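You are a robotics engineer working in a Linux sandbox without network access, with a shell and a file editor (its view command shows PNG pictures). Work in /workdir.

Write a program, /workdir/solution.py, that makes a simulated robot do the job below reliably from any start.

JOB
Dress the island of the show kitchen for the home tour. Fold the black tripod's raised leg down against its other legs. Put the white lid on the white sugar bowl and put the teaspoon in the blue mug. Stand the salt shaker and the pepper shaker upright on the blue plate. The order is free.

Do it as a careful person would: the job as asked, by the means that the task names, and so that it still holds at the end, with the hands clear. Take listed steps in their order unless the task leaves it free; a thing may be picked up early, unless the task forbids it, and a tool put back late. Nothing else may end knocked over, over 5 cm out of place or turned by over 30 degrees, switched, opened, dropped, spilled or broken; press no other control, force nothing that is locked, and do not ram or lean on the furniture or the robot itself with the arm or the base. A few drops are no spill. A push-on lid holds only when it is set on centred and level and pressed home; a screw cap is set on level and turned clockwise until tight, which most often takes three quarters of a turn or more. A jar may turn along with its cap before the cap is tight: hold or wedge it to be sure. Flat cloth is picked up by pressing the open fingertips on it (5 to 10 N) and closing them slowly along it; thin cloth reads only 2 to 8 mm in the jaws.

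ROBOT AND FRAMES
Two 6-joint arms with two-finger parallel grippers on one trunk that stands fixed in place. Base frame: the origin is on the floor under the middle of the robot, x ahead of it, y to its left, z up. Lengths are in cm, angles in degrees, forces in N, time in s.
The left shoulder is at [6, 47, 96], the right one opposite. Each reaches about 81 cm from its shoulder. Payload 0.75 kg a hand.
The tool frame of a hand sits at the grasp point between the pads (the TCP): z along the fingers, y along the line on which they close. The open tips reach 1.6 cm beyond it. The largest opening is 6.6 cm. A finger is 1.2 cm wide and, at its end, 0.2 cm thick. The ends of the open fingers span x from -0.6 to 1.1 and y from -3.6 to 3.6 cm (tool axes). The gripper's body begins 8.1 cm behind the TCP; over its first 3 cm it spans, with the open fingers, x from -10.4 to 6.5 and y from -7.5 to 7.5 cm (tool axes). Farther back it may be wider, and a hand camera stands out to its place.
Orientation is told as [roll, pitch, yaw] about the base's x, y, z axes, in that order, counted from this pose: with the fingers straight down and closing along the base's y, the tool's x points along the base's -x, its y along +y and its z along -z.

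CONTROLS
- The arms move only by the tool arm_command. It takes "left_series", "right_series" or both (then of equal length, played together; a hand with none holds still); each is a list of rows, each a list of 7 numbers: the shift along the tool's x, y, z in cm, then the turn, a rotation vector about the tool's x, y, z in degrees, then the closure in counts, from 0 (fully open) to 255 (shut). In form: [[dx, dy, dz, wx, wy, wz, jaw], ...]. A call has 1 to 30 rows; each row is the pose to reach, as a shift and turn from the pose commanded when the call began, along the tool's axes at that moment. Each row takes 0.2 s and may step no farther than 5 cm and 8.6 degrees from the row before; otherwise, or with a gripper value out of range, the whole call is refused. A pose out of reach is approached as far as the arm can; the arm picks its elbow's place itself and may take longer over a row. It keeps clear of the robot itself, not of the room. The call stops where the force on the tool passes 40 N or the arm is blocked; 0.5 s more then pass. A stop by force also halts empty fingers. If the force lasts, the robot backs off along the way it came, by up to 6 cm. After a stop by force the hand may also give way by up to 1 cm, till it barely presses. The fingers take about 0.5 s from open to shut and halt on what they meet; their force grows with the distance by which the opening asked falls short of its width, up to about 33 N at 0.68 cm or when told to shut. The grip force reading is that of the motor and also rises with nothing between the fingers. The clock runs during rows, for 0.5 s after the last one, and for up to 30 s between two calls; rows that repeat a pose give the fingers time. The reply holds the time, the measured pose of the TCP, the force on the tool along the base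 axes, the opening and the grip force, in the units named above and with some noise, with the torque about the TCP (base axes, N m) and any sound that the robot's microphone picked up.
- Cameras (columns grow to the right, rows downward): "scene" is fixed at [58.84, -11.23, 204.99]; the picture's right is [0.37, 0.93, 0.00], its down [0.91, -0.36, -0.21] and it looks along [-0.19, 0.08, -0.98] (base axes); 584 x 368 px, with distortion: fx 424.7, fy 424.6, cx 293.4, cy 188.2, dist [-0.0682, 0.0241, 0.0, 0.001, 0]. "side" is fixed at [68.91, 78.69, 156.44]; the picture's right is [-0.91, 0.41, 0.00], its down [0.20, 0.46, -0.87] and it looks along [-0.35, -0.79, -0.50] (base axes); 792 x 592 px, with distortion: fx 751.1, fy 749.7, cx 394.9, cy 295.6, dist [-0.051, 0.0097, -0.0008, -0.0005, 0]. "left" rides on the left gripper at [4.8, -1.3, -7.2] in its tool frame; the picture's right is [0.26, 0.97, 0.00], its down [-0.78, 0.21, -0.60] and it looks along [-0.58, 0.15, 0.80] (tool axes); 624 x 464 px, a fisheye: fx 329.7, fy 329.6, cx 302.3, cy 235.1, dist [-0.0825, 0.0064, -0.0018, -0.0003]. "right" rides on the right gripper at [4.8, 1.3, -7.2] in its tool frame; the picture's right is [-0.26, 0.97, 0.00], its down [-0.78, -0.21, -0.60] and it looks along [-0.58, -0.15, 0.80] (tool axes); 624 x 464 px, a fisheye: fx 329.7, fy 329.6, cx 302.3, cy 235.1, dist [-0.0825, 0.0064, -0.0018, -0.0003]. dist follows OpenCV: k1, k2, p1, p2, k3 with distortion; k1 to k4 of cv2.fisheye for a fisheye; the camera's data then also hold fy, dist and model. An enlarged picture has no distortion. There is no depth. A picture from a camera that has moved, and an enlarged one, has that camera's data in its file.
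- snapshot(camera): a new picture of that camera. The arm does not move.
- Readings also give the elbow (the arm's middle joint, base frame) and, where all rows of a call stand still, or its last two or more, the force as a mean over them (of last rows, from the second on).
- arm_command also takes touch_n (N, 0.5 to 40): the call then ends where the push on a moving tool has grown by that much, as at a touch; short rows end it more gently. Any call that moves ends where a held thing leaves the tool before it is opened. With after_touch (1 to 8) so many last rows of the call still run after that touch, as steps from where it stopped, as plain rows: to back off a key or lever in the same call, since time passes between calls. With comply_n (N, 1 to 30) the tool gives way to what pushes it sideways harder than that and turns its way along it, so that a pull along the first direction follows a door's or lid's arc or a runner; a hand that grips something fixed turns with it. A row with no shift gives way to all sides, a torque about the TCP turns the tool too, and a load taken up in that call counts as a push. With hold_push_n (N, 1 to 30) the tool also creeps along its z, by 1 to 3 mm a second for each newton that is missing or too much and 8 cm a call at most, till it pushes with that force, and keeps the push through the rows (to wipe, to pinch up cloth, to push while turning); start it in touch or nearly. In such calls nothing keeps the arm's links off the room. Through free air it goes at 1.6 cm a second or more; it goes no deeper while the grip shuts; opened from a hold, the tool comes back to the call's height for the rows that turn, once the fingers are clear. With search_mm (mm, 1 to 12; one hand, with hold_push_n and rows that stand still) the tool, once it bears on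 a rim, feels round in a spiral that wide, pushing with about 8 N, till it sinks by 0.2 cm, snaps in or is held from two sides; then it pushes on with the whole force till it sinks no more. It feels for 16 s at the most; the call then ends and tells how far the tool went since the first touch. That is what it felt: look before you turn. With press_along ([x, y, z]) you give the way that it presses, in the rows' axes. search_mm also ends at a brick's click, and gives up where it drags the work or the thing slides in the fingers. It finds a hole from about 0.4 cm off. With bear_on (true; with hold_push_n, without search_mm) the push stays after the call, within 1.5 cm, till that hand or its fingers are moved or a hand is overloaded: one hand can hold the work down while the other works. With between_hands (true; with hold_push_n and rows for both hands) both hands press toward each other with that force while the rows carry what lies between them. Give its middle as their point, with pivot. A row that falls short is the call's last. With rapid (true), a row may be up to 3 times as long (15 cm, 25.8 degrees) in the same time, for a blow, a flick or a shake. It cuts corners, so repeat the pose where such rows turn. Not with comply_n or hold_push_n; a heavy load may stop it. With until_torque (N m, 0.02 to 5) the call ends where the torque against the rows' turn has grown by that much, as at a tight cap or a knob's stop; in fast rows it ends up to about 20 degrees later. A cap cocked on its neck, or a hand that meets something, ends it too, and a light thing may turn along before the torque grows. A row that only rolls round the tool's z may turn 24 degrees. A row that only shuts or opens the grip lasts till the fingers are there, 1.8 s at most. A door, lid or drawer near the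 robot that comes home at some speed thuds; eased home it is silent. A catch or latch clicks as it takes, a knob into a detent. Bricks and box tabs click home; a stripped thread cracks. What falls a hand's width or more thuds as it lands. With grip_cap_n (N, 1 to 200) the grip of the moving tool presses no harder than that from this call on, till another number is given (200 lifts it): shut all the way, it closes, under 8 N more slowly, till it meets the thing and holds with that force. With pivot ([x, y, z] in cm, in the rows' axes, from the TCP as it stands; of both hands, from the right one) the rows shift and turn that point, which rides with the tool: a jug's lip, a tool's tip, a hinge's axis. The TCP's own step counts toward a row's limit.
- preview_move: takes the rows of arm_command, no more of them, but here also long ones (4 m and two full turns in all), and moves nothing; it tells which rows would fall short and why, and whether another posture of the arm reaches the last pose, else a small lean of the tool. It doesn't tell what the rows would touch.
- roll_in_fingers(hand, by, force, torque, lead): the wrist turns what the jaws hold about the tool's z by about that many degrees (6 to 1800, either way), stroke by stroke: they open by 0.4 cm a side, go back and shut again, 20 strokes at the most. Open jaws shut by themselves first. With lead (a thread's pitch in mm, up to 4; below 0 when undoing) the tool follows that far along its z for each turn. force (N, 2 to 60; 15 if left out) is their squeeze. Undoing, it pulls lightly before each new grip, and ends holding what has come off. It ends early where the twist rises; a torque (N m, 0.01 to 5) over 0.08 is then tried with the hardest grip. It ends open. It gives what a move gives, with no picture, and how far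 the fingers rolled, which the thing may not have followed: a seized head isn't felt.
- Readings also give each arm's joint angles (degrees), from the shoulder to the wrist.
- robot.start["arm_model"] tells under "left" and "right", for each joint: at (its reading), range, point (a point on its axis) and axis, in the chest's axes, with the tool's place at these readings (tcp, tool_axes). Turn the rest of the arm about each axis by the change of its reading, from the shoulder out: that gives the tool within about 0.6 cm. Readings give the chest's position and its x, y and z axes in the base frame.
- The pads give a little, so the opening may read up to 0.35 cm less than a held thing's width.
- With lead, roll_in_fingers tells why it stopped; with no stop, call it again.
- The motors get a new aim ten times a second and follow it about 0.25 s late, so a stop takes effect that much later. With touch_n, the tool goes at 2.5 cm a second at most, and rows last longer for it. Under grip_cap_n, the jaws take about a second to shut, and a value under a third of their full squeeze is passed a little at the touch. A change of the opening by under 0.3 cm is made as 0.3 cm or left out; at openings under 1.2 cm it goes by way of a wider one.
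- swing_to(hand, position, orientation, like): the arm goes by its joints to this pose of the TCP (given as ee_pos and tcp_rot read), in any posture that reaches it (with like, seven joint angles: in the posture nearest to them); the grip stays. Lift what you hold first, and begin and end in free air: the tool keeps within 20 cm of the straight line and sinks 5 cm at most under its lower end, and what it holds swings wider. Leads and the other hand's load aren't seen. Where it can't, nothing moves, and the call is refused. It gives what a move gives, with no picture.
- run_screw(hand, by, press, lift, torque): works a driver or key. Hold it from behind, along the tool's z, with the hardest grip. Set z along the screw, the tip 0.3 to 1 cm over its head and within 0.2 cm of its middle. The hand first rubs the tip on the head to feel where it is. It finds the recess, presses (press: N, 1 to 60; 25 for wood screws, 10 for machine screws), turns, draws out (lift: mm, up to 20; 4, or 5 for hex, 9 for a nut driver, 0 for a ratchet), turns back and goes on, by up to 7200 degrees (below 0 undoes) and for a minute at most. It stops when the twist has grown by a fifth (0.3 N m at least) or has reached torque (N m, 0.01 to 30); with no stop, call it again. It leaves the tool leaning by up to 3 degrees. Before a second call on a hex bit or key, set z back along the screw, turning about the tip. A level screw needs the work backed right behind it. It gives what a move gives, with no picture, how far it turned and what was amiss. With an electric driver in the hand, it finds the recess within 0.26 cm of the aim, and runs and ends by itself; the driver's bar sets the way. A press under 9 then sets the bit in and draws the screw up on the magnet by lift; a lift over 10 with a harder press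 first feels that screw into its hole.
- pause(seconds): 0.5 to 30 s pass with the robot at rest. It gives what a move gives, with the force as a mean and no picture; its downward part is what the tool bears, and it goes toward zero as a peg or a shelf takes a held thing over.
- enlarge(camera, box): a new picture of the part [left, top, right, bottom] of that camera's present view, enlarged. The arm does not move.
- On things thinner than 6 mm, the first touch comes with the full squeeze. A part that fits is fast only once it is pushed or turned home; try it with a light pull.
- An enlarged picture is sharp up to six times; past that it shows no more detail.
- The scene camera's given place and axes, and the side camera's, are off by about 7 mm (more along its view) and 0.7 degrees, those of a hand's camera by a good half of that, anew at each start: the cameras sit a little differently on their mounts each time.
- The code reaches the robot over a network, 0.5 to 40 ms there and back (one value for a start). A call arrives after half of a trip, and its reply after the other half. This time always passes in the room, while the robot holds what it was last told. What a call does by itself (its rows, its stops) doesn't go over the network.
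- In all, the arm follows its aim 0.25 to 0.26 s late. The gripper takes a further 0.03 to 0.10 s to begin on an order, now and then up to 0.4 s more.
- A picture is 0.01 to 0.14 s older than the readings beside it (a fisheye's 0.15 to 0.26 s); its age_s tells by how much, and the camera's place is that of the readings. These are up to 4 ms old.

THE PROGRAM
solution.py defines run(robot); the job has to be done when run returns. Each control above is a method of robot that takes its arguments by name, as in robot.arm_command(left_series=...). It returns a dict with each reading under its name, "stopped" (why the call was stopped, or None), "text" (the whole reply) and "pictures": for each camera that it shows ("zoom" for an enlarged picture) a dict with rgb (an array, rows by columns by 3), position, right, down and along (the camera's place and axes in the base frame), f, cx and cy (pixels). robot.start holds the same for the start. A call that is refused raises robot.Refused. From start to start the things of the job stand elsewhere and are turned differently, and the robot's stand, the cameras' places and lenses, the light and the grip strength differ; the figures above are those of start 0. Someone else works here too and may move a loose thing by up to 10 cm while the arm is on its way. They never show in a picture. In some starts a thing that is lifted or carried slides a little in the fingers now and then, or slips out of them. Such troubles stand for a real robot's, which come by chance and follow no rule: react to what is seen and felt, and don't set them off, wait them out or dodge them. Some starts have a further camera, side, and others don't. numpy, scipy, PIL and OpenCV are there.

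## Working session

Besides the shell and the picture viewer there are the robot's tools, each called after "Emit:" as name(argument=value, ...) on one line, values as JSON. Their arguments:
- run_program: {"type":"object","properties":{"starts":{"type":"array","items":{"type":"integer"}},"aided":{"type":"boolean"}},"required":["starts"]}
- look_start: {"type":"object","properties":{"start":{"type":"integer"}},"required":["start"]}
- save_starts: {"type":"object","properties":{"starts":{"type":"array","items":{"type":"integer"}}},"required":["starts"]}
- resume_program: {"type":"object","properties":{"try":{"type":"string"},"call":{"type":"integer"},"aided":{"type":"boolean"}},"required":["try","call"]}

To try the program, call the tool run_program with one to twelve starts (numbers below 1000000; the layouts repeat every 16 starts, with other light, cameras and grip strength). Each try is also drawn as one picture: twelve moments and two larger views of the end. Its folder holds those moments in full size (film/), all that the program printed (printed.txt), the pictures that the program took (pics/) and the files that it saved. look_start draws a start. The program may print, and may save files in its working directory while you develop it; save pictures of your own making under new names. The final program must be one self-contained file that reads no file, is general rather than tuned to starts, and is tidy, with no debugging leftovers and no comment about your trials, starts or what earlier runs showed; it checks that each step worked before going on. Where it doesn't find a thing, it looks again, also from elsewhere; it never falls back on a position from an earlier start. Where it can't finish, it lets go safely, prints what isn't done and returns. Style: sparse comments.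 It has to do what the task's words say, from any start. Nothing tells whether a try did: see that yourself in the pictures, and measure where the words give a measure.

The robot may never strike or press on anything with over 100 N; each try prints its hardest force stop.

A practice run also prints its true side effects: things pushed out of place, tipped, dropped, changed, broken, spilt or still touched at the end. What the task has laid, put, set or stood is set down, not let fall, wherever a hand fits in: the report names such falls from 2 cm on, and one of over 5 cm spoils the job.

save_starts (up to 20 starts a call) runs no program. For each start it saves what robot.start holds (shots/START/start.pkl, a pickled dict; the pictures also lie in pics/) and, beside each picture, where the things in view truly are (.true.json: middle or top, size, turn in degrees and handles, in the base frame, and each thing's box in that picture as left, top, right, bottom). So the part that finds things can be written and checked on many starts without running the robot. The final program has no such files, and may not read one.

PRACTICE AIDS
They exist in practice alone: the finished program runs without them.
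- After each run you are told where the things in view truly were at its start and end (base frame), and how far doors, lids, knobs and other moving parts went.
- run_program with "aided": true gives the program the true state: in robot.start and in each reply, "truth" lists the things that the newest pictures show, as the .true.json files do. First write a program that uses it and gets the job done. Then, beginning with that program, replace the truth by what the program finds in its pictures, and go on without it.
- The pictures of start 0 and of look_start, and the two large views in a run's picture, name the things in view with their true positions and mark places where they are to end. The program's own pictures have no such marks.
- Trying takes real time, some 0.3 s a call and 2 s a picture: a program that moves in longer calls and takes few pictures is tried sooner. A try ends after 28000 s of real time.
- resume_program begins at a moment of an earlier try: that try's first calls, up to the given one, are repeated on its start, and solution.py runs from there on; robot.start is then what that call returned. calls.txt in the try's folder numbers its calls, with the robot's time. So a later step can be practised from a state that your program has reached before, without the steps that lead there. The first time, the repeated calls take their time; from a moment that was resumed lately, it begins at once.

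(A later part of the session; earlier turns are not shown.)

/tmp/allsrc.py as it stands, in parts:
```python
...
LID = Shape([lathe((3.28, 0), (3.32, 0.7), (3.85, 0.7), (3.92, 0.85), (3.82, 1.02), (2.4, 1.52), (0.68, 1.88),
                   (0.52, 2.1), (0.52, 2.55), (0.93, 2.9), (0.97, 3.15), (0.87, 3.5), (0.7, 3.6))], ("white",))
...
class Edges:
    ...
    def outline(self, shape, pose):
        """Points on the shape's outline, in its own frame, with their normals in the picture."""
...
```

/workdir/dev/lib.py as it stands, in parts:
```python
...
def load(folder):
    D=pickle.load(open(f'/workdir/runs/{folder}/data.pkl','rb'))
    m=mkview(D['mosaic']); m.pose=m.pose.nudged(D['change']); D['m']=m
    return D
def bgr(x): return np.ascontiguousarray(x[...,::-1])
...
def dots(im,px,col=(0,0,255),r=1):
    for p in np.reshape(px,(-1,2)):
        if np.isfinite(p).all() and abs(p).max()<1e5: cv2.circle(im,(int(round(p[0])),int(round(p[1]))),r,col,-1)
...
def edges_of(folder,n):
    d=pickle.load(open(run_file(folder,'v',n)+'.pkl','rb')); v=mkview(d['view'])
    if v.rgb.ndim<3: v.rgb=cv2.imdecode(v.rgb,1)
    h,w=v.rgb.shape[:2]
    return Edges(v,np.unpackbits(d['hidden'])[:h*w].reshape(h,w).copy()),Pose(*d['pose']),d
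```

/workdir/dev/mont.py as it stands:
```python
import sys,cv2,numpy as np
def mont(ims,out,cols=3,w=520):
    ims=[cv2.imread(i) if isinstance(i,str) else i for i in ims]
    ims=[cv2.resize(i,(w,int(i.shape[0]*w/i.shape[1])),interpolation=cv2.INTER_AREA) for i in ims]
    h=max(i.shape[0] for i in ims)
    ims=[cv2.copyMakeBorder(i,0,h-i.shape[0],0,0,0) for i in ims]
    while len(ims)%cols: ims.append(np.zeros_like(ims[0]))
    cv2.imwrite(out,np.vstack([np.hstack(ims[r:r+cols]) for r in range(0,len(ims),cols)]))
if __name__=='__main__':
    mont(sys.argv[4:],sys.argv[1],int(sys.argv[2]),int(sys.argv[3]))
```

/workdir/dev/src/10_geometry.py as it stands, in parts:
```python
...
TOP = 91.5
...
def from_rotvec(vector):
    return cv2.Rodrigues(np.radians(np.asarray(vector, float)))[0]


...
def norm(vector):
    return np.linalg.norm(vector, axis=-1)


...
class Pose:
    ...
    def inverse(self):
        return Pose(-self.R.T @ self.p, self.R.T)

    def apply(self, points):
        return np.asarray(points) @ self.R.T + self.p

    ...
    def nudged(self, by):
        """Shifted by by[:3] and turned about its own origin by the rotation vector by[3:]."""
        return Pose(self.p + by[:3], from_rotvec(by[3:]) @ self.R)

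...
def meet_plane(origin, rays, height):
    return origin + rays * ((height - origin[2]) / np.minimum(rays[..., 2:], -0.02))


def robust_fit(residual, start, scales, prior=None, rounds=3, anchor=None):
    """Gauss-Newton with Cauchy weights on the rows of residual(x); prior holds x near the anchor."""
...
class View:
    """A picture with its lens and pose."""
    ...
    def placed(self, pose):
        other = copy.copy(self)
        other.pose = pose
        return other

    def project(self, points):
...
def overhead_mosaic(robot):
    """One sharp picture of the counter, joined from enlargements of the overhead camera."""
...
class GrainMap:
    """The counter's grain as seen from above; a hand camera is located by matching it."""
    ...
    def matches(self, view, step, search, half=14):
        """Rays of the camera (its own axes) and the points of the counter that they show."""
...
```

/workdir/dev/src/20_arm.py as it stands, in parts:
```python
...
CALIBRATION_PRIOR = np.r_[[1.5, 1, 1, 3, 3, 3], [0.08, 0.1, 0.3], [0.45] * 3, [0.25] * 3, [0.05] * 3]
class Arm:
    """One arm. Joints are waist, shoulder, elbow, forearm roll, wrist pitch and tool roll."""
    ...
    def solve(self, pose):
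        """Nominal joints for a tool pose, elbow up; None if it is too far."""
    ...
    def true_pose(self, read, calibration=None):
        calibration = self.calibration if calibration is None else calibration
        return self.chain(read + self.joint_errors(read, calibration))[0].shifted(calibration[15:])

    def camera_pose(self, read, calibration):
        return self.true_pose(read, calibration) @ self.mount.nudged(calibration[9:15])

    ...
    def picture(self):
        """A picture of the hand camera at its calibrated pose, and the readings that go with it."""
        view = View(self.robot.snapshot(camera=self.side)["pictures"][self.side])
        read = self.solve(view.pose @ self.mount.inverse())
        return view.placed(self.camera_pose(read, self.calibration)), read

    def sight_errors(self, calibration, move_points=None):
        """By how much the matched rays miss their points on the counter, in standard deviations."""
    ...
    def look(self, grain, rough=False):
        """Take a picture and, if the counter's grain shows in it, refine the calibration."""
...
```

```bash
cd /workdir; cat dev/lib.py; ls runs/014_start23 | head -20; ls runs/014_start23/pics | head -90 | tr '\n' ' '; grep -h CALIBRATED runs/01[34]_*/log.txt
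```

```text
"""dev helper: load the sources as one module and rebuild saved data"""
import glob,pickle,json,sys,types
sys.path.insert(0,'/workdir/dev')
src=''.join(open(f).read() for f in sorted(glob.glob('/workdir/dev/src/[0-9]*.py')))
open('/tmp/allsrc.py','w').write(src)
sys.path.insert(0,'/tmp')
from allsrc import *
import allsrc
from mont import mont
np.set_printoptions(precision=2,suppress=True,linewidth=170)
def mkview(d):
    v=View.__new__(View); v.__dict__.update(d); v.pose=Pose(*d['pose']); return v
def truth(i):
    T={}
    for f in glob.glob(f'/workdir/shots/{i%16}/pics/*.true.json'):
        for t in json.load(open(f))['things']: T[t['name']]=t
    return T
def load(folder):
    D=pickle.load(open(f'/workdir/runs/{folder}/data.pkl','rb'))
    m=mkview(D['mosaic']); m.pose=m.pose.nudged(D['change']); D['m']=m
    return D
def bgr(x): return np.ascontiguousarray(x[...,::-1])
def crop(view,point,half,scale):
    c=view.project(point); M=np.array([[scale,0,half*scale-scale*c[0]],[0,scale,half*scale-scale*c[1]]],float)
    im=cv2.warpAffine(view.rgb,M,(int(2*half*scale),)*2,flags=cv2.INTER_CUBIC)
    return bgr(im),(lambda P: view.project(P)*scale+M[:,2])
def dots(im,px,col=(0,0,255),r=1):
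    for p in np.reshape(px,(-1,2)):
        if np.isfinite(p).all() and abs(p).max()<1e5: cv2.circle(im,(int(round(p[0])),int(round(p[1]))),r,col,-1)
FOLD={0:'008_start0',**{i:f'009_start{i}' for i in range(1,9)},**{i:f'010_start{i}' for i in range(9,16)}}
def circle(c,r,z,n=48):
    a=np.linspace(0,2*np.pi,n,endpoint=False); return np.c_[c[0]+r*np.cos(a),c[1]+r*np.sin(a),np.full(n,z)]
def mugaxis(T):
    t=T['mug']; a=np.radians(t['yaw']); return np.array(t['centre'][:2])-1.85*np.array([np.cos(a),np.sin(a)])
class Fake:
    def __init__(s,start): s.start=start
def arms_of(D):
    arms=[Arm(Fake(D['start']),s) for s in ('left','right')]
    for a,c in zip(arms,D['cal']): a.calibration=c
    return arms
def plane(v,o,e1,e2,r1,r2,s,step=1):
    u=np.arange(*r1,s); z=np.arange(r2[1],r2[0],-s)
    G=o+u[None,:,None]*e1+z[:,None,None]*e2
    im=bgr(v.sample(G)[0]).copy(); im=(255*(im/255.)**0.6).astype(np.uint8)
    for k in range(int(np.ceil(r1[0]/step))*step,int(r1[1])+1,step):
        for h in range(int(np.ceil(r2[0]/step))*step,int(r2[1])+1,step): cv2.drawMarker(im,(int((k-r1[0])/s),int((r2[1]-h)/s)),(0,0,255) if k%10 and h%10 else (0,255,0),cv2.MARKER_CROSS,7)
    return im
def gauge(i):
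    R,t=json.load(open(f'/workdir/runs/{FOLD[i%16]}/gauge.json')); return lambda c:np.array(R)@np.array(c)[:2]+t
def run_file(folder,kind,n):
    folder=glob.glob(f'/workdir/runs/*{folder}')[-1]
    return [f[:-4] for f in (f'{folder}/{kind}{n:03d}.pkl',f'{folder}/{kind}{n:02d}.pkl') if glob.glob(f)][0]
def survey_of(folder,n):
    f=run_file(folder,'s',n); v=mkview(pickle.load(open(f+'.pkl','rb'))); v.rgb=bgr(cv2.imread(f+'.jpg')); return Survey(v)
def edges_of(folder,n):
    d=pickle.load(open(run_file(folder,'v',n)+'.pkl','rb')); v=mkview(d['view'])
    if v.rgb.ndim<3: v.rgb=cv2.imdecode(v.rgb,1)
    h,w=v.rgb.shape[:2]
    return Edges(v,np.unpackbits(d['hidden'])[:h*w].reshape(h,w).copy()),Pose(*d['pose']),d
cal.pkl
calls.txt
film
film.png
log.txt
pics
printed.txt
s001.jpg
s001.pkl
s004.jpg
s004.pkl
s013.jpg
s013.pkl
s034.jpg
s034.pkl
s053.jpg
s053.pkl
s072.jpg
s072.pkl
solution.py
000_left.json 000_left.png 000_right.json 000_right.png 000_scene.json 000_scene.png 000_side.json 000_side.png 003_scene.json 003_scene.png 004_zoom.json 004_zoom.png 005_zoom.json 005_zoom.png 006_zoom.json 006_zoom.png 007_zoom.json 007_zoom.png 008_zoom.json 008_zoom.png 009_zoom.json 009_zoom.png 010_zoom.json 010_zoom.png 011_zoom.json 011_zoom.png 012_zoom.json 012_zoom.png 013_zoom.json 013_zoom.png 014_zoom.json 014_zoom.png 016_zoom.json 016_zoom.png 017_zoom.json 017_zoom.png 022_left.json 022_left.png 026_left.json 026_left.png 029_left.json 029_left.png 033_left.json 033_left.png 036_left.json 036_left.png 041_left.json 041_left.png 044_left.json 044_left.png 048_left.json 048_left.png 056_right.json 056_right.png 060_right.json 060_right.png 062_right.json 062_right.png 066_right.json 066_right.png 069_right.json 069_right.png 073_right.json 073_right.png 075_right.json 075_right.png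 079_right.json 079_right.png 083_scene.json 083_scene.png 084_zoom.json 084_zoom.png 085_zoom.json 085_zoom.png 086_zoom.json 086_zoom.png 087_zoom.json 087_zoom.png 088_zoom.json 088_zoom.png 089_zoom.json 089_zoom.png 090_zoom.json 090_zoom.png 091_zoom.json 091_zoom.png 092_zoom.json 092_zoom.png 093_zoom.json 093_zoom.png  152/ 160 CALIBRATED [7, 8] [0.27 0.37]
 152/ 161 CALIBRATED [8, 8] [0.49 0.37]
 222/ 161 CALIBRATED [8, 8] [0.27 0.32]
 217/ 163 CALIBRATED [8, 8] [0.38 0.37]
 221/ 161 CALIBRATED [7, 5] [0.44 0.34]
 224/ 162 CALIBRATED [8, 6] [0.7  0.35]
 213/ 160 CALIBRATED [8, 8] [0.27 0.35]
 201/ 164 CALIBRATED [8, 8] [0.28 0.29]
 201/ 161 CALIBRATED [7, 5] [0.37 0.43]
 211/ 161 CALIBRATED [8, 7] [0.3  0.37]
 211/ 162 CALIBRATED [7, 6] [0.43 0.33]
 213/ 165 CALIBRATED [8, 6] [0.3 0.4]
 189/ 158 CALIBRATED [8, 6] [0.32 0.32]
 199/ 160 CALIBRATED [8, 7] [0.34 0.61]
```

```bash
cd /workdir; cat runs/014_start23/pics/056_right.json; echo; cat runs/014_start23/pics/004_zoom.json; echo; head -30 runs/014_start23/calls.txt; ls shots/0; python - <<'E'
import pickle
s=pickle.load(open('/workdir/shots/0/start.pkl','rb'))
print(s.keys()); print(s['arm_model'])
E
```

```text
{"position": [37.15, -26.37, 121.2], "right": [-0.2844, 0.9588, -0.0001], "down": [0.7707, 0.2287, 0.5948], "along": [0.5703, 0.1691, -0.8038], "f": 329.7, "cx": 302.3, "cy": 235.1, "fy": 329.6, "dist": [-0.0825, 0.0064, -0.0018, -0.0003], "model": "fisheye", "age_s": 0.181}
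{"position": [49.14, 17.53, 199.92], "right": [-0.8167, 0.5771, 0.0], "down": [0.5731, 0.811, -0.1175], "along": [-0.0678, -0.0959, -0.9931], "f": 1060.3, "cx": 929.3, "cy": 596.3, "age_s": 0.02}
1 2.6 s swing_to
2 4.2 s swing_to
3 4.2 s snapshot
4 5.2 s enlarge
5 5.7 s enlarge
6 6.2 s enlarge
7 6.5 s enlarge
8 7.0 s enlarge
9 7.3 s enlarge
10 7.8 s enlarge
11 8.2 s enlarge
12 8.6 s enlarge
13 9.1 s enlarge
14 9.5 s enlarge
15 9.9 s enlarge
16 10.4 s enlarge
17 17.0 s arm_command
18 22.6 s arm_command
19 22.6 s snapshot
20 27.8 s arm_command
21 31.7 s arm_command
22 31.7 s snapshot
23 36.3 s arm_command
24 36.3 s snapshot
25 41.0 s arm_command
26 44.9 s arm_command
27 44.9 s snapshot
28 50.2 s arm_command
29 50.2 s snapshot
30 56.7 s arm_command
pics
start.pkl
dict_keys(['stopped', 'text', 'clock', 'left_ee_pos', 'left_tcp_rot', 'left_contact_force', 'left_moment', 'left_finger_gap', 'left_grasp_force', 'left_joint angles', 'left_elbow', 'right_ee_pos', 'right_tcp_rot', 'right_contact_force', 'right_moment', 'right_finger_gap', 'right_grasp_force', 'right_joint angles', 'right_elbow', 'chest position', 'chest axes', 'pictures', 'arm_model'])
{'left': {'at': [0.1, -16.53, 0.0, 80.91, -0.03, 116.01, 0.15], 'range': [[-175.0, 175.0], [-104.0, 70.0], [0.0, 0.0], [2.0, 178.0], [-175.0, 175.0], [-105.0, 126.0], [-175.0, 175.0]], 'point': [[6.0, 47.0, -4.81], [6.0, 47.0, 0.0], [6.0, 47.0, 0.0], [3.17, 47.0, 30.45], [21.2, 46.97, 39.1], [30.22, 46.96, 43.43], [30.15, 46.96, 32.95]], 'axis': [[0.0, 0.0, -1.0], [0.0017, 1.0, 0.0], [0.0, 0.0, 0.0], [0.0017, 1.0, 0.0], [-0.9017, 0.0016, -0.4324], [0.0015, 1.0, 0.0004], [0.0068, -0.0004, 1.0]], 'slides': [False, False, False, False, False, False, False], 'tcp': [30.09, 46.97, 23.45], 'tool_axes': [[-1.0, -0.0019, 0.006], [-0.0019, 1.0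, 0.0004], [-0.006, 0.0004, -1.0]]}, 'right': {'at': [48.82, 1.1, 0.0, 61.37, 0.08, 118.04, 48.71], 'range': [[-175.0, 175.0], [-104.0, 70.0], [0.0, 0.0], [2.0, 178.0], [-175.0, 175.0], [-105.0, 126.0], [-175.0, 175.0]], 'point': [[6.0, -47.0, -4.8], [6.0, -47.0, 0.0], [6.0, -47.0, 0.0], [10.3, -42.09, 29.88], [21.98, -28.74, 39.13], [27.82, -22.07, 43.75], [27.75, -22.13, 33.28]], 'axis': [[0.0, 0.0, 1.0], [-0.7526, 0.6585, 0.0], [0.0, 0.0, 0.0], [-0.7526, 0.6585, 0.0], [0.5839, 0.6673, 0.4623], [-0.753, 0.658, 0.0012], [-0.0067, -0.0058, -1.0]], 'slides': [False, False, False, False, False, False, False], 'tcp': [27.69, -22.18, 23.78], 'tool_axes': [[-1.0, -0.0017, 0.0059], [-0.0017, 1.0, -0.0058], [-0.0059, -0.0058, -1.0]]}}
```

```bash
cd /workdir; cat >> dev/lib.py <<'E'
def pic(f):
    d=json.load(open(f[:-4]+'.json')); d['rgb']=bgr(cv2.imread(f)); return d
class Replay:
    """serves a run's saved pictures in order"""
    class Refused(Exception): pass
    def __init__(s,folder):
        s.folder=glob.glob(f'/workdir/runs/*{folder}')[-1]; n=int(s.folder.split('start')[-1])
        s.start=pickle.load(open(f'/workdir/shots/{n%16}/start.pkl','rb'))
        s.files=sorted(glob.glob(s.folder+'/pics/*.png'),key=lambda f:int(f.split('/')[-1].split('_')[0]))[4:]
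    def next(s,kind):
        while not s.files[0].endswith(kind+'.png'): s.files.pop(0)
        s.last=s.files.pop(0); return {'pictures':{kind:pic(s.last)}}
    def snapshot(s,camera): return s.next(camera)
    def enlarge(s,camera,box): return s.next('zoom')
E
cat > dev/t_cal.py <<'E'
from lib import *
import os,time
def cached(folder):
    f=f'/tmp/mosaic_{folder}.pkl'; r=Replay(folder)
    if not os.path.exists(f): pickle.dump(overhead_mosaic(r),open(f,'wb'))
    return r,pickle.load(open(f,'rb'))
def locate(self, view, rough):
    stages = [(0.2, 32, (3, 1.5, 0.7, 0.3)), (0.2, 8, (0.7, 0.3))] if rough else []
    log=[]
    for step, search, scales in stages + [(0.1, 8, (0.4, 0.15)), (0.1, 3, (0.1, 0.06))]:
        rays, points = self.matches(view, step, search)
        if len(rays) < 15:
            print('   ',log,'few',len(rays)); return None
        def misses(change):
            pose = view.pose.nudged(change)
            return (meet_plane(pose.p, rays @ pose.R.T, TOP) - points)[:, :2]
        change = robust_fit(misses, np.zeros(6), scales, prior=[2, 2, 2, 5, 5, 5])
        agree = norm(misses(change)) < 0.12
        view = view.placed(view.pose.nudged(change)); log.append(f'{agree.sum()}/{len(agree)} d{norm(change[:3]):.1f} a{norm(change[3:]):.1f}')
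    ok=not(agree.sum() < 25 or agree.mean() < 0.65)
    print('   ',log,ok)
    if not ok: return None
    keep = np.flatnonzero(agree)
    keep = keep[np.linspace(0, len(keep) - 1, min(len(keep), 60)).astype(int)]
    return rays[keep], points[keep]
if __name__=='__main__':
  GrainMap.locate=locate
  for folder in sys.argv[1:]:
    r,m=cached(folder); g=GrainMap(m); arms=[Arm(r,s) for s in ('left','right')]
    for a in arms:
        print(folder,a.side)
        for k in range(8): a.look(g,True)
        print(a.calibration, a.sight_errors(a.calibration).std())
E
cd dev; time python t_cal.py 014_start23 014_start19 014_start20
```

```text
014_start23 left
    ['186/354 d0.9 a0.5', '184/276 d0.0 a0.0', '297/346 d0.1 a0.1', '288/313 d0.0 a0.0'] True
    ['2/106 d0.7 a3.7', '9/68 d2.5 a3.7', '12/62 d0.6 a1.0', '13/30 d0.9 a1.1'] False
    ['64/104 d0.7 a0.4', '64/81 d0.3 a0.3', '103/120 d0.6 a0.8', '110/113 d0.1 a0.2'] True
    ['93/300 d0.6 a1.2', '94/185 d0.3 a0.5', '199/254 d0.0 a0.1', '200/218 d0.0 a0.0'] True
    ['169/324 d0.4 a0.5', '158/236 d0.1 a0.1', '271/322 d0.1 a0.1', '267/292 d0.1 a0.1'] True
    ['105/353 d0.7 a0.5', '114/243 d0.2 a0.3', '264/328 d0.2 a0.4', '262/286 d0.0 a0.0'] True
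    ['83/276 d0.9 a1.3', '94/209 d0.5 a0.8', '207/273 d0.2 a0.4', '198/227 d0.1 a0.1'] True
    ['23/123 d0.8 a0.7', '34/96 d0.2 a0.3', '105/138 d0.1 a0.2', '103/122 d0.1 a0.1'] True
[ 0.45 -1.09  1.5   0.24  0.47  0.24  0.12 -0.35  0.48 -0.17 -0.01 -0.51 -0.09 -0.47  0.    0.26  0.47 -0.5 ] 0.8620016076849487
014_start23 right
    ['80/367 d3.2 a4.5', '81/257 d0.1 a0.2', '215/282 d0.7 a1.4', '235/258 d0.0 a0.1'] True
    ['5/75 d2.5 a2.5', '8/78 d0.6 a0.8', '11/95 d0.4 a0.6', '13/33 d0.4 a0.5'] False
    ['3/93 d1.5 a2.5', '4/65 d0.1 a0.2', '10/84 d0.5 a0.8', '12/32 d0.3 a0.4'] False
    ['59/329 d1.6 a2.0', '60/173 d0.1 a0.3', '125/215 d0.4 a0.6', '143/153 d1.1 a1.9'] True
    ['208/379 d2.4 a0.9', '189/278 d0.2 a0.3', '288/331 d0.3 a0.6', '283/302 d0.0 a0.1'] True
    ['50/390 d3.0 a3.4', '50/253 d0.1 a0.2', '149/336 d0.6 a0.8', '202/231 d0.5 a0.7'] True
    ['73/311 d1.4 a1.9', '64/253 d0.2 a0.4', '229/292 d1.6 a2.9', '234/259 d0.2 a0.3'] True
    ['16/110 d1.5 a2.0', '7/88 d0.3 a0.3', '17/88 d0.3 a0.4', '19/41 d0.4 a0.6'] False
[ 1.64  2.1  -2.01 -2.6   2.12 -1.3  -0.11  0.13  1.33 -0.24 -0.21  0.38  0.19 -0.23 -0.01  1.4   1.38 -0.64] 2.158432521881375
014_start19 left
    ['152/364 d0.5 a2.6', '159/265 d0.0 a0.1', '293/336 d0.2 a0.2', '296/308 d0.0 a0.0'] True
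    ['9/95 d3.3 a6.0', '3/61 d1.2 a2.1', '18/62 d1.7 a3.0', '35/38 d2.8 a4.6'] True
    ['31/103 d0.7 a0.3', '35/54 d0.5 a0.8', '70/84 d0.4 a0.6', '73/79 d0.2 a0.3'] True
    ['112/377 d0.8 a0.9', '97/256 d0.1 a0.2', '240/318 d0.7 a1.2', '235/258 d0.1 a0.1'] True
    ['158/355 d0.8 a0.5', '192/258 d0.5 a0.8', '311/346 d0.1 a0.1', '312/334 d0.0 a0.0'] True
    ['181/376 d0.3 a0.5', '185/286 d0.0 a0.0', '316/367 d0.1 a0.1', '317/330 d0.0 a0.0'] True
    ['96/315 d1.7 a2.5', '155/256 d0.9 a1.5', '277/321 d0.4 a0.6', '283/298 d0.0 a0.0'] True
    ['0/107 d2.8 a4.9', '5/84 d0.7 a1.9', '4/63 d1.2 a1.9', '9/17 d0.9 a1.1'] False
[-0.58  0.11  0.09  2.   -0.53  1.12  0.01 -0.05  0.16  0.56  0.31 -0.54 -0.07  0.27 -0.    0.82 -0.62  0.05] 0.9212237211303462
014_start19 right
    ['10/375 d2.6 a3.5', '12/266 d0.4 a0.6', '112/322 d0.5 a0.6', '177/191 d1.2 a2.3'] True
    ['4/70 d1.4 a4.7', '4/62 d1.1 a1.0', '5/78 d1.5 a1.8', '14/30 d0.3 a0.1'] False
    ['7/98 d1.4 a4.2', '11/81 d0.6 a0.8', '8/93 d0.1 a0.0', '12/32 d0.3 a0.3'] False
    ['65/355 d1.8 a2.4', '74/192 d0.4 a0.6', '186/284 d0.9 a1.6', '199/216 d0.4 a0.6'] True
    ['125/359 d1.6 a1.6', '133/287 d0.1 a0.2', '295/336 d0.7 a1.3', '298/310 d0.0 a0.0'] True
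    ['46/385 d1.9 a1.6', '49/324 d0.1 a0.1', '257/375 d0.6 a0.8', '250/285 d0.0 a0.0'] True
    ['73/338 d1.4 a2.0', '91/272 d0.4 a0.6', '251/303 d1.0 a1.8', '258/277 d0.1 a0.1'] True
    ['5/84 d1.8 a2.1', '4/75 d0.4 a0.5', '18/90 d0.8 a1.2', '19/39 d0.3 a0.4'] False
[ 0.61  1.06 -0.28 -2.44  0.79  0.67 -0.08 -0.12  0.67  0.17  0.04  0.09 -0.4  -0.01  0.    1.09  0.06 -0.01] 0.9999284349655819
014_start20 left
    ['139/298 d0.6 a5.6', '187/245 d0.1 a0.1', '285/318 d0.1 a0.1', '289/311 d0.0 a0.0'] True
    ['63/104 d0.6 a0.7', '61/73 d0.1 a0.1', '120/129 d0.0 a0.1', '121/124 d0.0 a0.0'] True
    ['15/89 d0.8 a1.4', '27/46 d0.8 a1.3', '79/89 d0.3 a0.4', '80/86 d0.0 a0.0'] True
    ['82/291 d0.7 a1.0', '80/147 d0.3 a0.5', '150/205 d0.2 a0.3', '144/159 d0.0 a0.0'] True
    ['61/305 d2.2 a2.9', '109/238 d1.1 a1.7', '213/291 d0.9 a1.3', '219/236 d0.0 a0.0'] True
    ['159/306 d0.4 a0.7', '153/252 d0.1 a0.1', '240/292 d0.2 a0.3', '244/256 d0.0 a0.0'] True
    ['151/268 d0.3 a0.6', '158/223 d0.0 a0.0', '240/289 d0.2 a0.2', '249/264 d0.0 a0.1'] True
    ['9/100 d1.4 a3.1', '16/56 d1.7 a3.0', '86/99 d0.3 a0.7', '80/85 d0.0 a0.0'] True
[-0.94  0.13 -2.02  3.55  0.12 -3.13  0.04  0.53 -0.68  0.19 -0.01 -0.1  -0.16  0.36 -0.02  0.5   0.16  0.4 ] 0.8806378679951619
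014_start20 right
    ['46/349 d0.7 a3.4', '90/215 d0.4 a0.5', '209/287 d0.2 a0.3', '205/232 d0.0 a0.0'] True
    ['6/85 d2.3 a4.0', '4/68 d0.8 a1.3', '15/71 d0.7 a0.9', '15/31 d0.2 a0.3'] False
    ['15/83 d0.8 a0.9', '18/66 d0.3 a0.4', '62/86 d0.3 a0.9', '67/72 d0.3 a0.5'] True
    ['53/314 d0.9 a1.4', '45/173 d0.5 a0.8', '106/242 d0.6 a1.0', '129/154 d0.7 a1.2'] True
    ['76/326 d0.5 a0.2', '71/209 d0.0 a0.1', '185/287 d0.3 a0.4', '191/218 d0.0 a0.0'] True
    ['96/345 d0.3 a0.3', '101/198 d0.0 a0.1', '227/300 d0.3 a0.4', '227/255 d0.1 a0.1'] True
    ['49/278 d0.6 a1.0', '50/201 d0.1 a0.2', '155/239 d0.4 a0.6', '163/184 d0.1 a0.1'] True
    ['6/103 d4.8 a7.8', '6/84 d1.4 a2.0', '15/84 d1.2 a1.7', '28/34 d3.6 a5.7'] True
[-0.13  0.06  0.16  0.98 -1.52 -1.86 -0.   -0.07  0.16  0.08  0.27 -0.25 -0.12 -0.39 -0.02  0.26  0.15 -0.04] 0.5028384195905408
real	1m10.529s
user	1m10.969s
sys	0m3.702s
```

```bash
cd /workdir; python dev/mont.py /tmp/m.png 4 1600 $(ls runs/014_start23/pics/0[5-7]?_right.png)
```

```text
(no output)
```

View /tmp/m.png

```text
read_image /tmp/m.png failed: ret.returncode=1, ret.stderr=b'convert: the picture is 6400x2378 pixels; each side may be at most 4096\n'
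```

```bash
cd /workdir; python dev/mont.py /tmp/m.png 4 420 $(ls runs/014_start23/pics/0[5-7]?_right.png)
```

```text
(no output)
```

View /tmp/m.png

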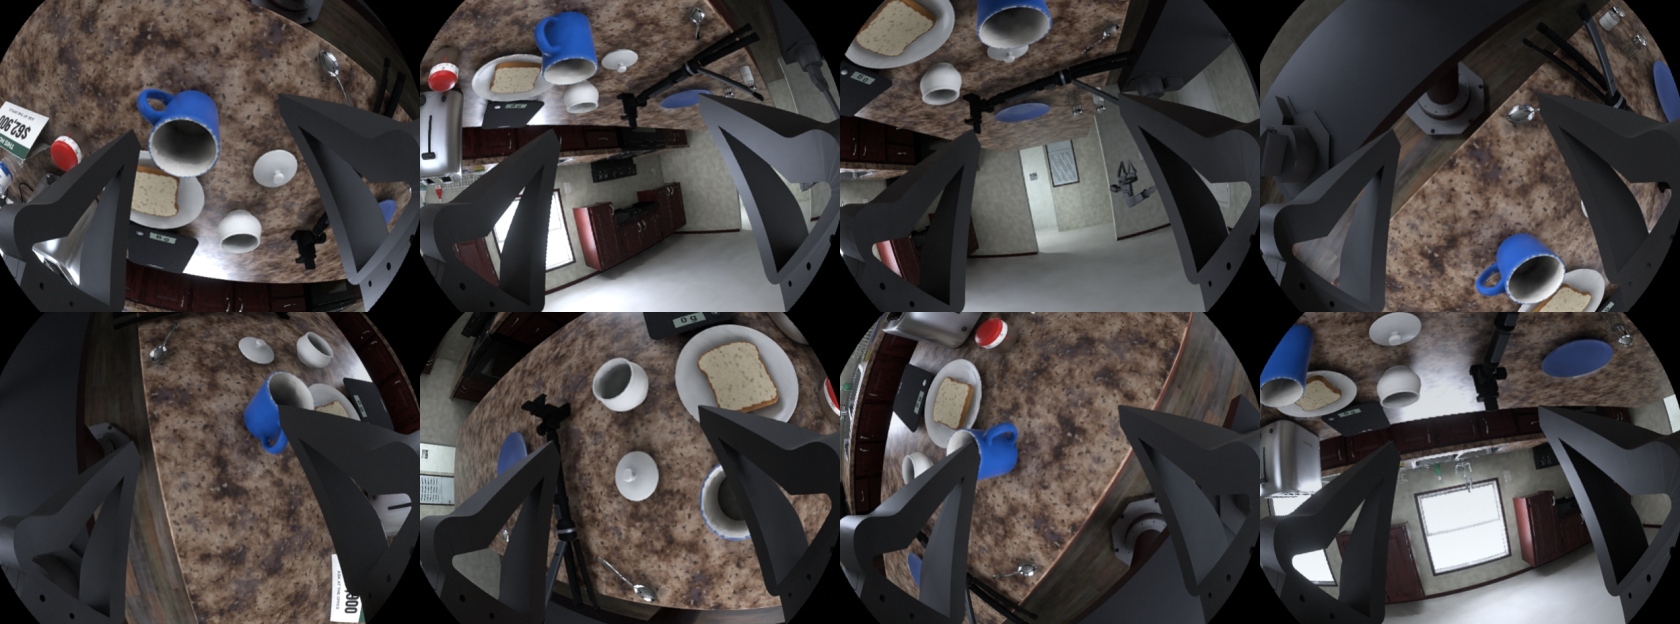

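```bash
cd /workdir; cat > dev/t_cal2.py <<'E'
from t_cal import *
import io,contextlib
def joint(arms,given,current):
    prior = np.array([0.5, 0.5, 1.0, 0.5, 0.5, 0.5])
    def mover(change):
        pose = given.nudged(change)
        return lambda points: meet_plane(pose.p, (points - current.p) @ current.R @ pose.R.T, TOP)
    def errors(x):
        parts = [arm.sight_errors(c, mover(x[:6])) for arm, c in zip(arms, np.split(x[6:], len(arms)))]
        return np.concatenate(parts + [x[:6] / prior])
    start = np.concatenate([np.zeros(6)] + [arm.calibration for arm in arms])
    x = least_squares(errors, start, x_scale=np.r_[prior, np.tile(CALIBRATION_PRIOR, len(arms))], max_nfev=10).x
    for arm, calibration in zip(arms, np.split(x[6:], len(arms))):
        arm.calibration = calibration
        arm.sightings = [(read, rays, mover(x[:6])(points)) for read, rays, points in arm.sightings]
    return given.nudged(x[:6]),x[:6]
def per(a):
    e=a.sight_errors(a.calibration); o=[];k=0
    for _,r,_ in a.sightings: o.append(e[k:k+3*len(r)].std()); k+=3*len(r)
    return np.array(o)
def sight(a,g,view,read,rough):
    f=g.locate(view.placed(a.camera_pose(read,a.calibration)),rough)
    if f:
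        a.sightings.append((read,*f))
        if rough: a.calibration = least_squares(a.sight_errors, a.calibration, x_scale=CALIBRATION_PRIOR,max_nfev=6).x
    return f
if __name__=='__main__':
  GrainMap.locate=locate
  for folder in sys.argv[1:]:
    r,m=cached(folder); arms=[Arm(r,s) for s in ('left','right')]
    P=[(a,*a.picture()) for a in arms for k in range(8)]
    cur=m.pose
    for rough in (True,False,False):
        g=GrainMap(m.placed(cur))
        for a in arms: a.sightings=[]
        with contextlib.redirect_stdout(io.StringIO() if rough else sys.stdout):
            for a,v,read in P: sight(a,g,v,read,rough)
        cur,x=joint(arms,m.pose,cur)
        print(folder,x)
        for a in arms: print(a.calibration,per(a))
E
cd dev; time python t_cal2.py 014_start23
```

```text
014_start23 [-0.17 -0.27  1.93 -0.68  0.04 -0.9 ]
[-0.49  0.28 -0.21  0.25  0.28  0.22 -0.04 -0.05  0.1  -0.09 -0.04 -0.48 -0.06 -0.38  0.   -0.01 -0.03 -0.03] [0.33 0.29 0.47 0.27 0.29 0.36 0.38]
[ 0.59  0.29 -0.07 -3.13  2.12 -1.64  0.   -0.06 -0.1  -0.4  -0.22  0.42 -0.21 -0.29 -0.01  0.01  0.03  0.07] [0.41 0.27 0.4  0.5  0.41]
    ['297/345 d0.1 a0.2', '303/324 d0.0 a0.0'] True
    ['69/84 d0.2 a0.3', '67/73 d0.1 a0.1'] True
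    ['107/117 d0.1 a0.1', '104/107 d0.0 a0.1'] True
    ['200/249 d0.2 a0.3', '201/217 d0.0 a0.0'] True
    ['289/317 d0.1 a0.1', '286/301 d0.0 a0.0'] True
    ['274/339 d0.1 a0.2', '272/297 d0.0 a0.0'] True
    ['215/274 d0.2 a0.3', '212/235 d0.0 a0.0'] True
    ['104/132 d0.2 a0.3', '110/121 d0.1 a0.1'] True
    ['252/309 d0.2 a0.3', '259/279 d0.0 a0.0'] True
    ['66/83 d0.1 a0.2', '67/72 d0.1 a0.1'] True
    ['44/58 d0.2 a0.1', '44/49 d0.1 a0.1'] True
    ['178/223 d0.1 a0.2', '184/201 d0.1 a0.1'] True
    ['284/339 d0.2 a0.3', '299/314 d0.0 a0.0'] True
    ['227/303 d0.2 a0.3', '219/240 d0.1 a0.1'] True
    ['247/306 d0.1 a0.2', '250/275 d0.0 a0.0'] True
    ['85/95 d0.4 a0.2', '84/90 d0.0 a0.0'] True
014_start23 [-0.08 -0.37  1.88 -0.62  0.1  -0.93]
[-0.5   0.14 -0.1   0.25  0.27  0.24 -0.02 -0.06  0.08 -0.09 -0.05 -0.49 -0.08 -0.38  0.   -0.01 -0.03 -0.04] [0.35 0.29 0.24 0.39 0.26 0.28 0.31 0.39]
[ 0.55  0.32 -0.36 -3.    2.08 -1.7   0.    0.02 -0.02 -0.34 -0.28  0.32 -0.22 -0.24 -0.01  0.01  0.03 -0.06] [0.54 0.33 0.4  0.48 0.49 0.42 0.35 0.31]
    ['299/349 d0.2 a0.2', '303/326 d0.0 a0.0'] True
    ['69/85 d0.1 a0.2', '65/73 d0.1 a0.1'] True
    ['107/116 d0.1 a0.1', '104/107 d0.1 a0.1'] True
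    ['200/250 d0.2 a0.3', '204/218 d0.0 a0.0'] True
    ['289/317 d0.1 a0.1', '284/299 d0.0 a0.0'] True
    ['272/337 d0.1 a0.2', '273/300 d0.0 a0.0'] True
    ['216/275 d0.2 a0.3', '212/235 d0.0 a0.0'] True
    ['103/132 d0.2 a0.3', '110/122 d0.1 a0.1'] True
    ['250/303 d0.3 a0.4', '257/278 d0.0 a0.0'] True
    ['64/87 d0.2 a0.3', '68/72 d0.1 a0.1'] True
    ['48/56 d0.1 a0.1', '47/49 d0.1 a0.1'] True
    ['177/224 d0.2 a0.3', '186/200 d0.1 a0.1'] True
    ['287/337 d0.2 a0.4', '299/313 d0.0 a0.0'] True
    ['228/304 d0.2 a0.3', '223/241 d0.1 a0.1'] True
    ['246/305 d0.2 a0.3', '248/271 d0.0 a0.0'] True
    ['83/102 d0.2 a0.4', '84/89 d0.1 a0.1'] True
014_start23 [-0.12 -0.37  1.87 -0.62  0.08 -0.93]
[-0.51  0.13 -0.1   0.25  0.27  0.24 -0.02 -0.06  0.08 -0.1  -0.05 -0.49 -0.08 -0.38  0.   -0.01 -0.02 -0.04] [0.35 0.27 0.24 0.35 0.26 0.32 0.3  0.4 ]
[ 0.56  0.29 -0.36 -3.    2.07 -1.69  0.01  0.01  0.01 -0.35 -0.28  0.32 -0.22 -0.23 -0.01  0.01  0.03 -0.08] [0.57 0.37 0.44 0.48 0.55 0.52 0.33 0.32]
real	0m43.508s
user	0m44.283s
sys	0m1.390s
```

```bash
cd /workdir; grep -v "jaw\|SURVEY" runs/014_start23/log.txt | sed -n '/PLAN lid/,/PLAN teaspoon/p' | cut -c1-230; ls runs/014_start23/pics/*right.png | sed -n 10,22p
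```

```text
 450/ 225 PLAN lid bowl ('right', np.float64(5.8), 62)
 467/ 257    follow r 45 at [50.7  -8.79 97.56] err [ 0.12 -0.08 -0.  ] q [ 56  36  73 -64  64 101] F [2 4 6] gap 4.6
 472/ 257   confirm lid #5,6 [0.83 0.97] shift [ 0.04 -0.  ] 0.0
 474/ 260    follow r 5 at [53.75 -9.74 95.92] err [ 0.07 -0.21  0.05] q [ 53  39  70 -64  61 100] F [-14 -17   0] gap 4.6
 475/ 261    follow r 1 at [53.66 -9.54 95.81] err [-0.02 -0.   -0.06] q [ 53  39  70 -65  61 101] F [4 4 5] gap 4.6
 478/ 261   confirm lid #7 [0.73] shift [ 0.09 -0.1 ] 0.0
 480/ 264    follow r 6 at [54.87 -9.92 95.17] err [-0.09  0.03 -0.04] q [ 52  41  69 -64  60 100] F [-15 -17   1] gap 4.6
 483/ 264   confirm lid #8 [0.66] shift [-0.02 -0.01] 0.0
 487/ 269    follow r 5 at [54.96 -9.89 96.8 ] err [-0.02 -0.09 -0.14] q [ 52  40  67 -63  61  97] F [ 0  0 -9] gap 1.82
 501/ 269   held lid #9,10 [0.51 0.3 ] -> [0.68 0.26] moved [0.22 0.01 0.05] turn 2.3 at [ 55.63 -10.19  93.2 ] axis [-0.03  0.    1.  ] gap 1.82
 501/ 269 DELIVER [ 70.2  -10.42  97.3 ] 4.2 18
 525/ 294    follow r 18 at [ 69.89 -10.76 103.69] err [ 0.29 -0.17  0.37] q [29 48 38  2 32  3] F [17 11  4] gap 1.82
 541/ 294   held lid #11,12 [0.65 0.14] -> [0.37 0.69] moved [-0.17 -0.05 -0.5 ] turn 9.7 at [ 70.37 -10.68  99.59] axis [0.13 0.1  0.99] gap 1.82
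 541/ 294   SET_DOWN False apart 2.34
 542/ 294 DELIVER [ 70.2  -10.42  97.3 ] 1.8 7
 547/ 299 TROUBLE in command the right arm stopped: stopped in row 8 (right hand): the force on the tool passed its limit at 40 N (the readings are from after the stop); the commanded pose is now the measured one
 548/ 299 DELIVER [55.34 -9.99 91.7 ] 3.0 17
 551/ 302 TROUBLE in command the right arm stopped: stopped in row 12 (right hand): the force on the tool passed its limit at 40 N (the readings are from after the stop); the commanded pose is now the measured one
 554/ 305 TROUBLE in command the right arm stopped: stopped in row 12 (right hand): the force on the tool passed its limit at 40 N (the readings are from after the stop); the commanded pose is now the measured one
 557/ 309 TROUBLE in command the right arm stopped: stopped in row 3 (right hand): the force on the tool passed its limit at 40 N (the readings are from after the stop); the commanded pose is now the measured one
 571/ 326    follow r 8 at [ 65.49 -13.33 114.23] err [-0.13 -0.09  1.24] q [30 28 61 -4 17  9] F [24 14  7] gap 3.64
 580/ 336    follow r 40 at [ 22.93 -64.24 117.27] err [-0.08 -0.24 -0.73] q [-47 -19  87   4 110   1] F [ 9 -7 10] gap 3.64
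 716/ 337 PLAN teaspoon mug ('right', np.float64(11.6), 0)
runs/014_start23/pics/134_right.png
runs/014_start23/pics/139_right.png
runs/014_start23/pics/141_right.png
runs/014_start23/pics/145_right.png
runs/014_start23/pics/153_right.png
runs/014_start23/pics/192_right.png
runs/014_start23/pics/195_right.png
runs/014_start23/pics/200_right.png
runs/014_start23/pics/204_right.png
runs/014_start23/pics/212_right.png
runs/014_start23/pics/215_right.png
runs/014_start23/pics/219_right.png
runs/014_start23/pics/223_right.png
```

```bash
cd /workdir; cat > dev/t_cal3.py <<'E'
from t_cal2 import *
GrainMap.locate=locate
folder='014_start23'
r,m=cached(folder); arms=[Arm(r,s) for s in ('left','right')]
P=[(a,*a.picture()) for a in arms for k in range(8)]
cur=m.pose
for rough in (True,False):
    g=GrainMap(m.placed(cur))
    for a in arms: a.sightings=[]
    with contextlib.redirect_stdout(io.StringIO()):
        for a,v,read in P: sight(a,g,v,read,rough)
    cur,x=joint(arms,m.pose,cur)
g=GrainMap(m.placed(cur)); a=arms[1]
out=[]
for k,(nh,no) in enumerate([(5,6),(7,None),(8,None),(9,10),(11,12)]):
    before=a.calibration.copy(); v=a.look(g); print(r.last[-14:],a.calibration,per(a))
    read=a.solve(View(pic(r.last)).pose@a.mount.inverse())
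    print('  tool moved',a.true_pose(read).p-a.true_pose(read,before).p)
    eh,pose,d=edges_of(folder,nh); eh.view=v
    es=[eh]
    if no:
        eo,_,_=edges_of(folder,no); eo.view=eo.view.placed(cur); es.append(eo)
    for e in es:
        pl=lambda x: Pose(pose.p+x[:3] if len(x)>2 else pose.p+[*x,0], from_rotvec([*x[3:],0]) if len(x)>3 else np.eye(3))
        sp=[.5,.5] if k<3 or e is not eh else [.5,.5,.5,5,5]
        x,s=search([e],LID,pl,sp); print('  ',pl(x).p,pl(x).R[:,2],round(s,2))
        im=bgr(e.view.rgb).copy(); dots(im,e.view.project(pl(x).apply(e.outline(LID,pl(x))[0][::3]))); 
        if k>=3: out.append(im)
for i,im in enumerate(out): cv2.imwrite(f'/tmp/o{i}.png',im)
E
cd dev; time python t_cal3.py; python mont.py /tmp/m.png 2 620 /tmp/o[0-3].png
```

```text
    ['52/67 d0.3 a0.9', '48/54 d0.1 a0.5'] True
/134_right.png [ 0.54  0.36 -0.39 -2.99  2.09 -1.74  0.    0.02 -0.06 -0.33 -0.31  0.3  -0.26 -0.24 -0.01 -0.    0.03 -0.06] [0.57 0.33 0.39 0.49 0.52 0.41 0.36 0.29 0.52]
  tool moved [-0. -0. -0.]
   [ 55.33 -10.02  91.5 ] [0. 0. 1.] 0.83
   [55.32 -9.95 91.5 ] [0. 0. 1.] 0.98
    ['14/30 d1.3 a5.7', '14/20 d0.7 a3.1'] False
/139_right.png [ 0.54  0.36 -0.39 -2.99  2.09 -1.74  0.    0.02 -0.06 -0.33 -0.31  0.3  -0.26 -0.24 -0.01 -0.    0.03 -0.06] [0.57 0.33 0.39 0.49 0.52 0.41 0.36 0.29 0.52]
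  tool moved [0. 0. 0.]
   [ 55.36 -10.02  91.5 ] [0. 0. 1.] 0.81
    [] few 13
/141_right.png [ 0.54  0.36 -0.39 -2.99  2.09 -1.74  0.    0.02 -0.06 -0.33 -0.31  0.3  -0.26 -0.24 -0.01 -0.    0.03 -0.06] [0.57 0.33 0.39 0.49 0.52 0.41 0.36 0.29 0.52]
  tool moved [0. 0. 0.]
   [ 55.4  -10.05  91.5 ] [0. 0. 1.] 0.77
    ['27/28 d0.4 a0.9', '25/25 d0.2 a0.3'] True
/145_right.png [ 0.54  0.3  -0.5  -2.99  2.1  -1.75  0.01  0.05 -0.12 -0.32 -0.32  0.3  -0.26 -0.26 -0.01  0.    0.04 -0.07] [0.57 0.33 0.41 0.49 0.53 0.41 0.4  0.29 0.53 0.34]
  tool moved [ 0.   -0.   -0.02]
   [ 55.38 -10.05  93.1 ] [0.03 0.01 1.  ] 0.74
   [55.39 -9.89 93.2 ] [0. 0. 1.] 0.98
    ['24/38 d0.2 a0.5', '27/31 d0.3 a0.7'] True
/153_right.png [ 0.56  0.37 -0.37 -2.98  2.1  -1.73 -0.    0.01 -0.08 -0.31 -0.31  0.3  -0.26 -0.28 -0.01  0.01  0.01 -0.08] [0.58 0.33 0.41 0.49 0.51 0.46 0.38 0.33 0.52 0.34 0.43]
  tool moved [-0.01  0.    0.07]
   [ 70.2  -10.63 100.09] [0.01 0.03 1.  ] 0.86
   [ 70.26 -10.61  99.59] [0. 0. 1.] 0.9
real	0m37.701s
user	0m37.977s
sys	0m1.774s
```

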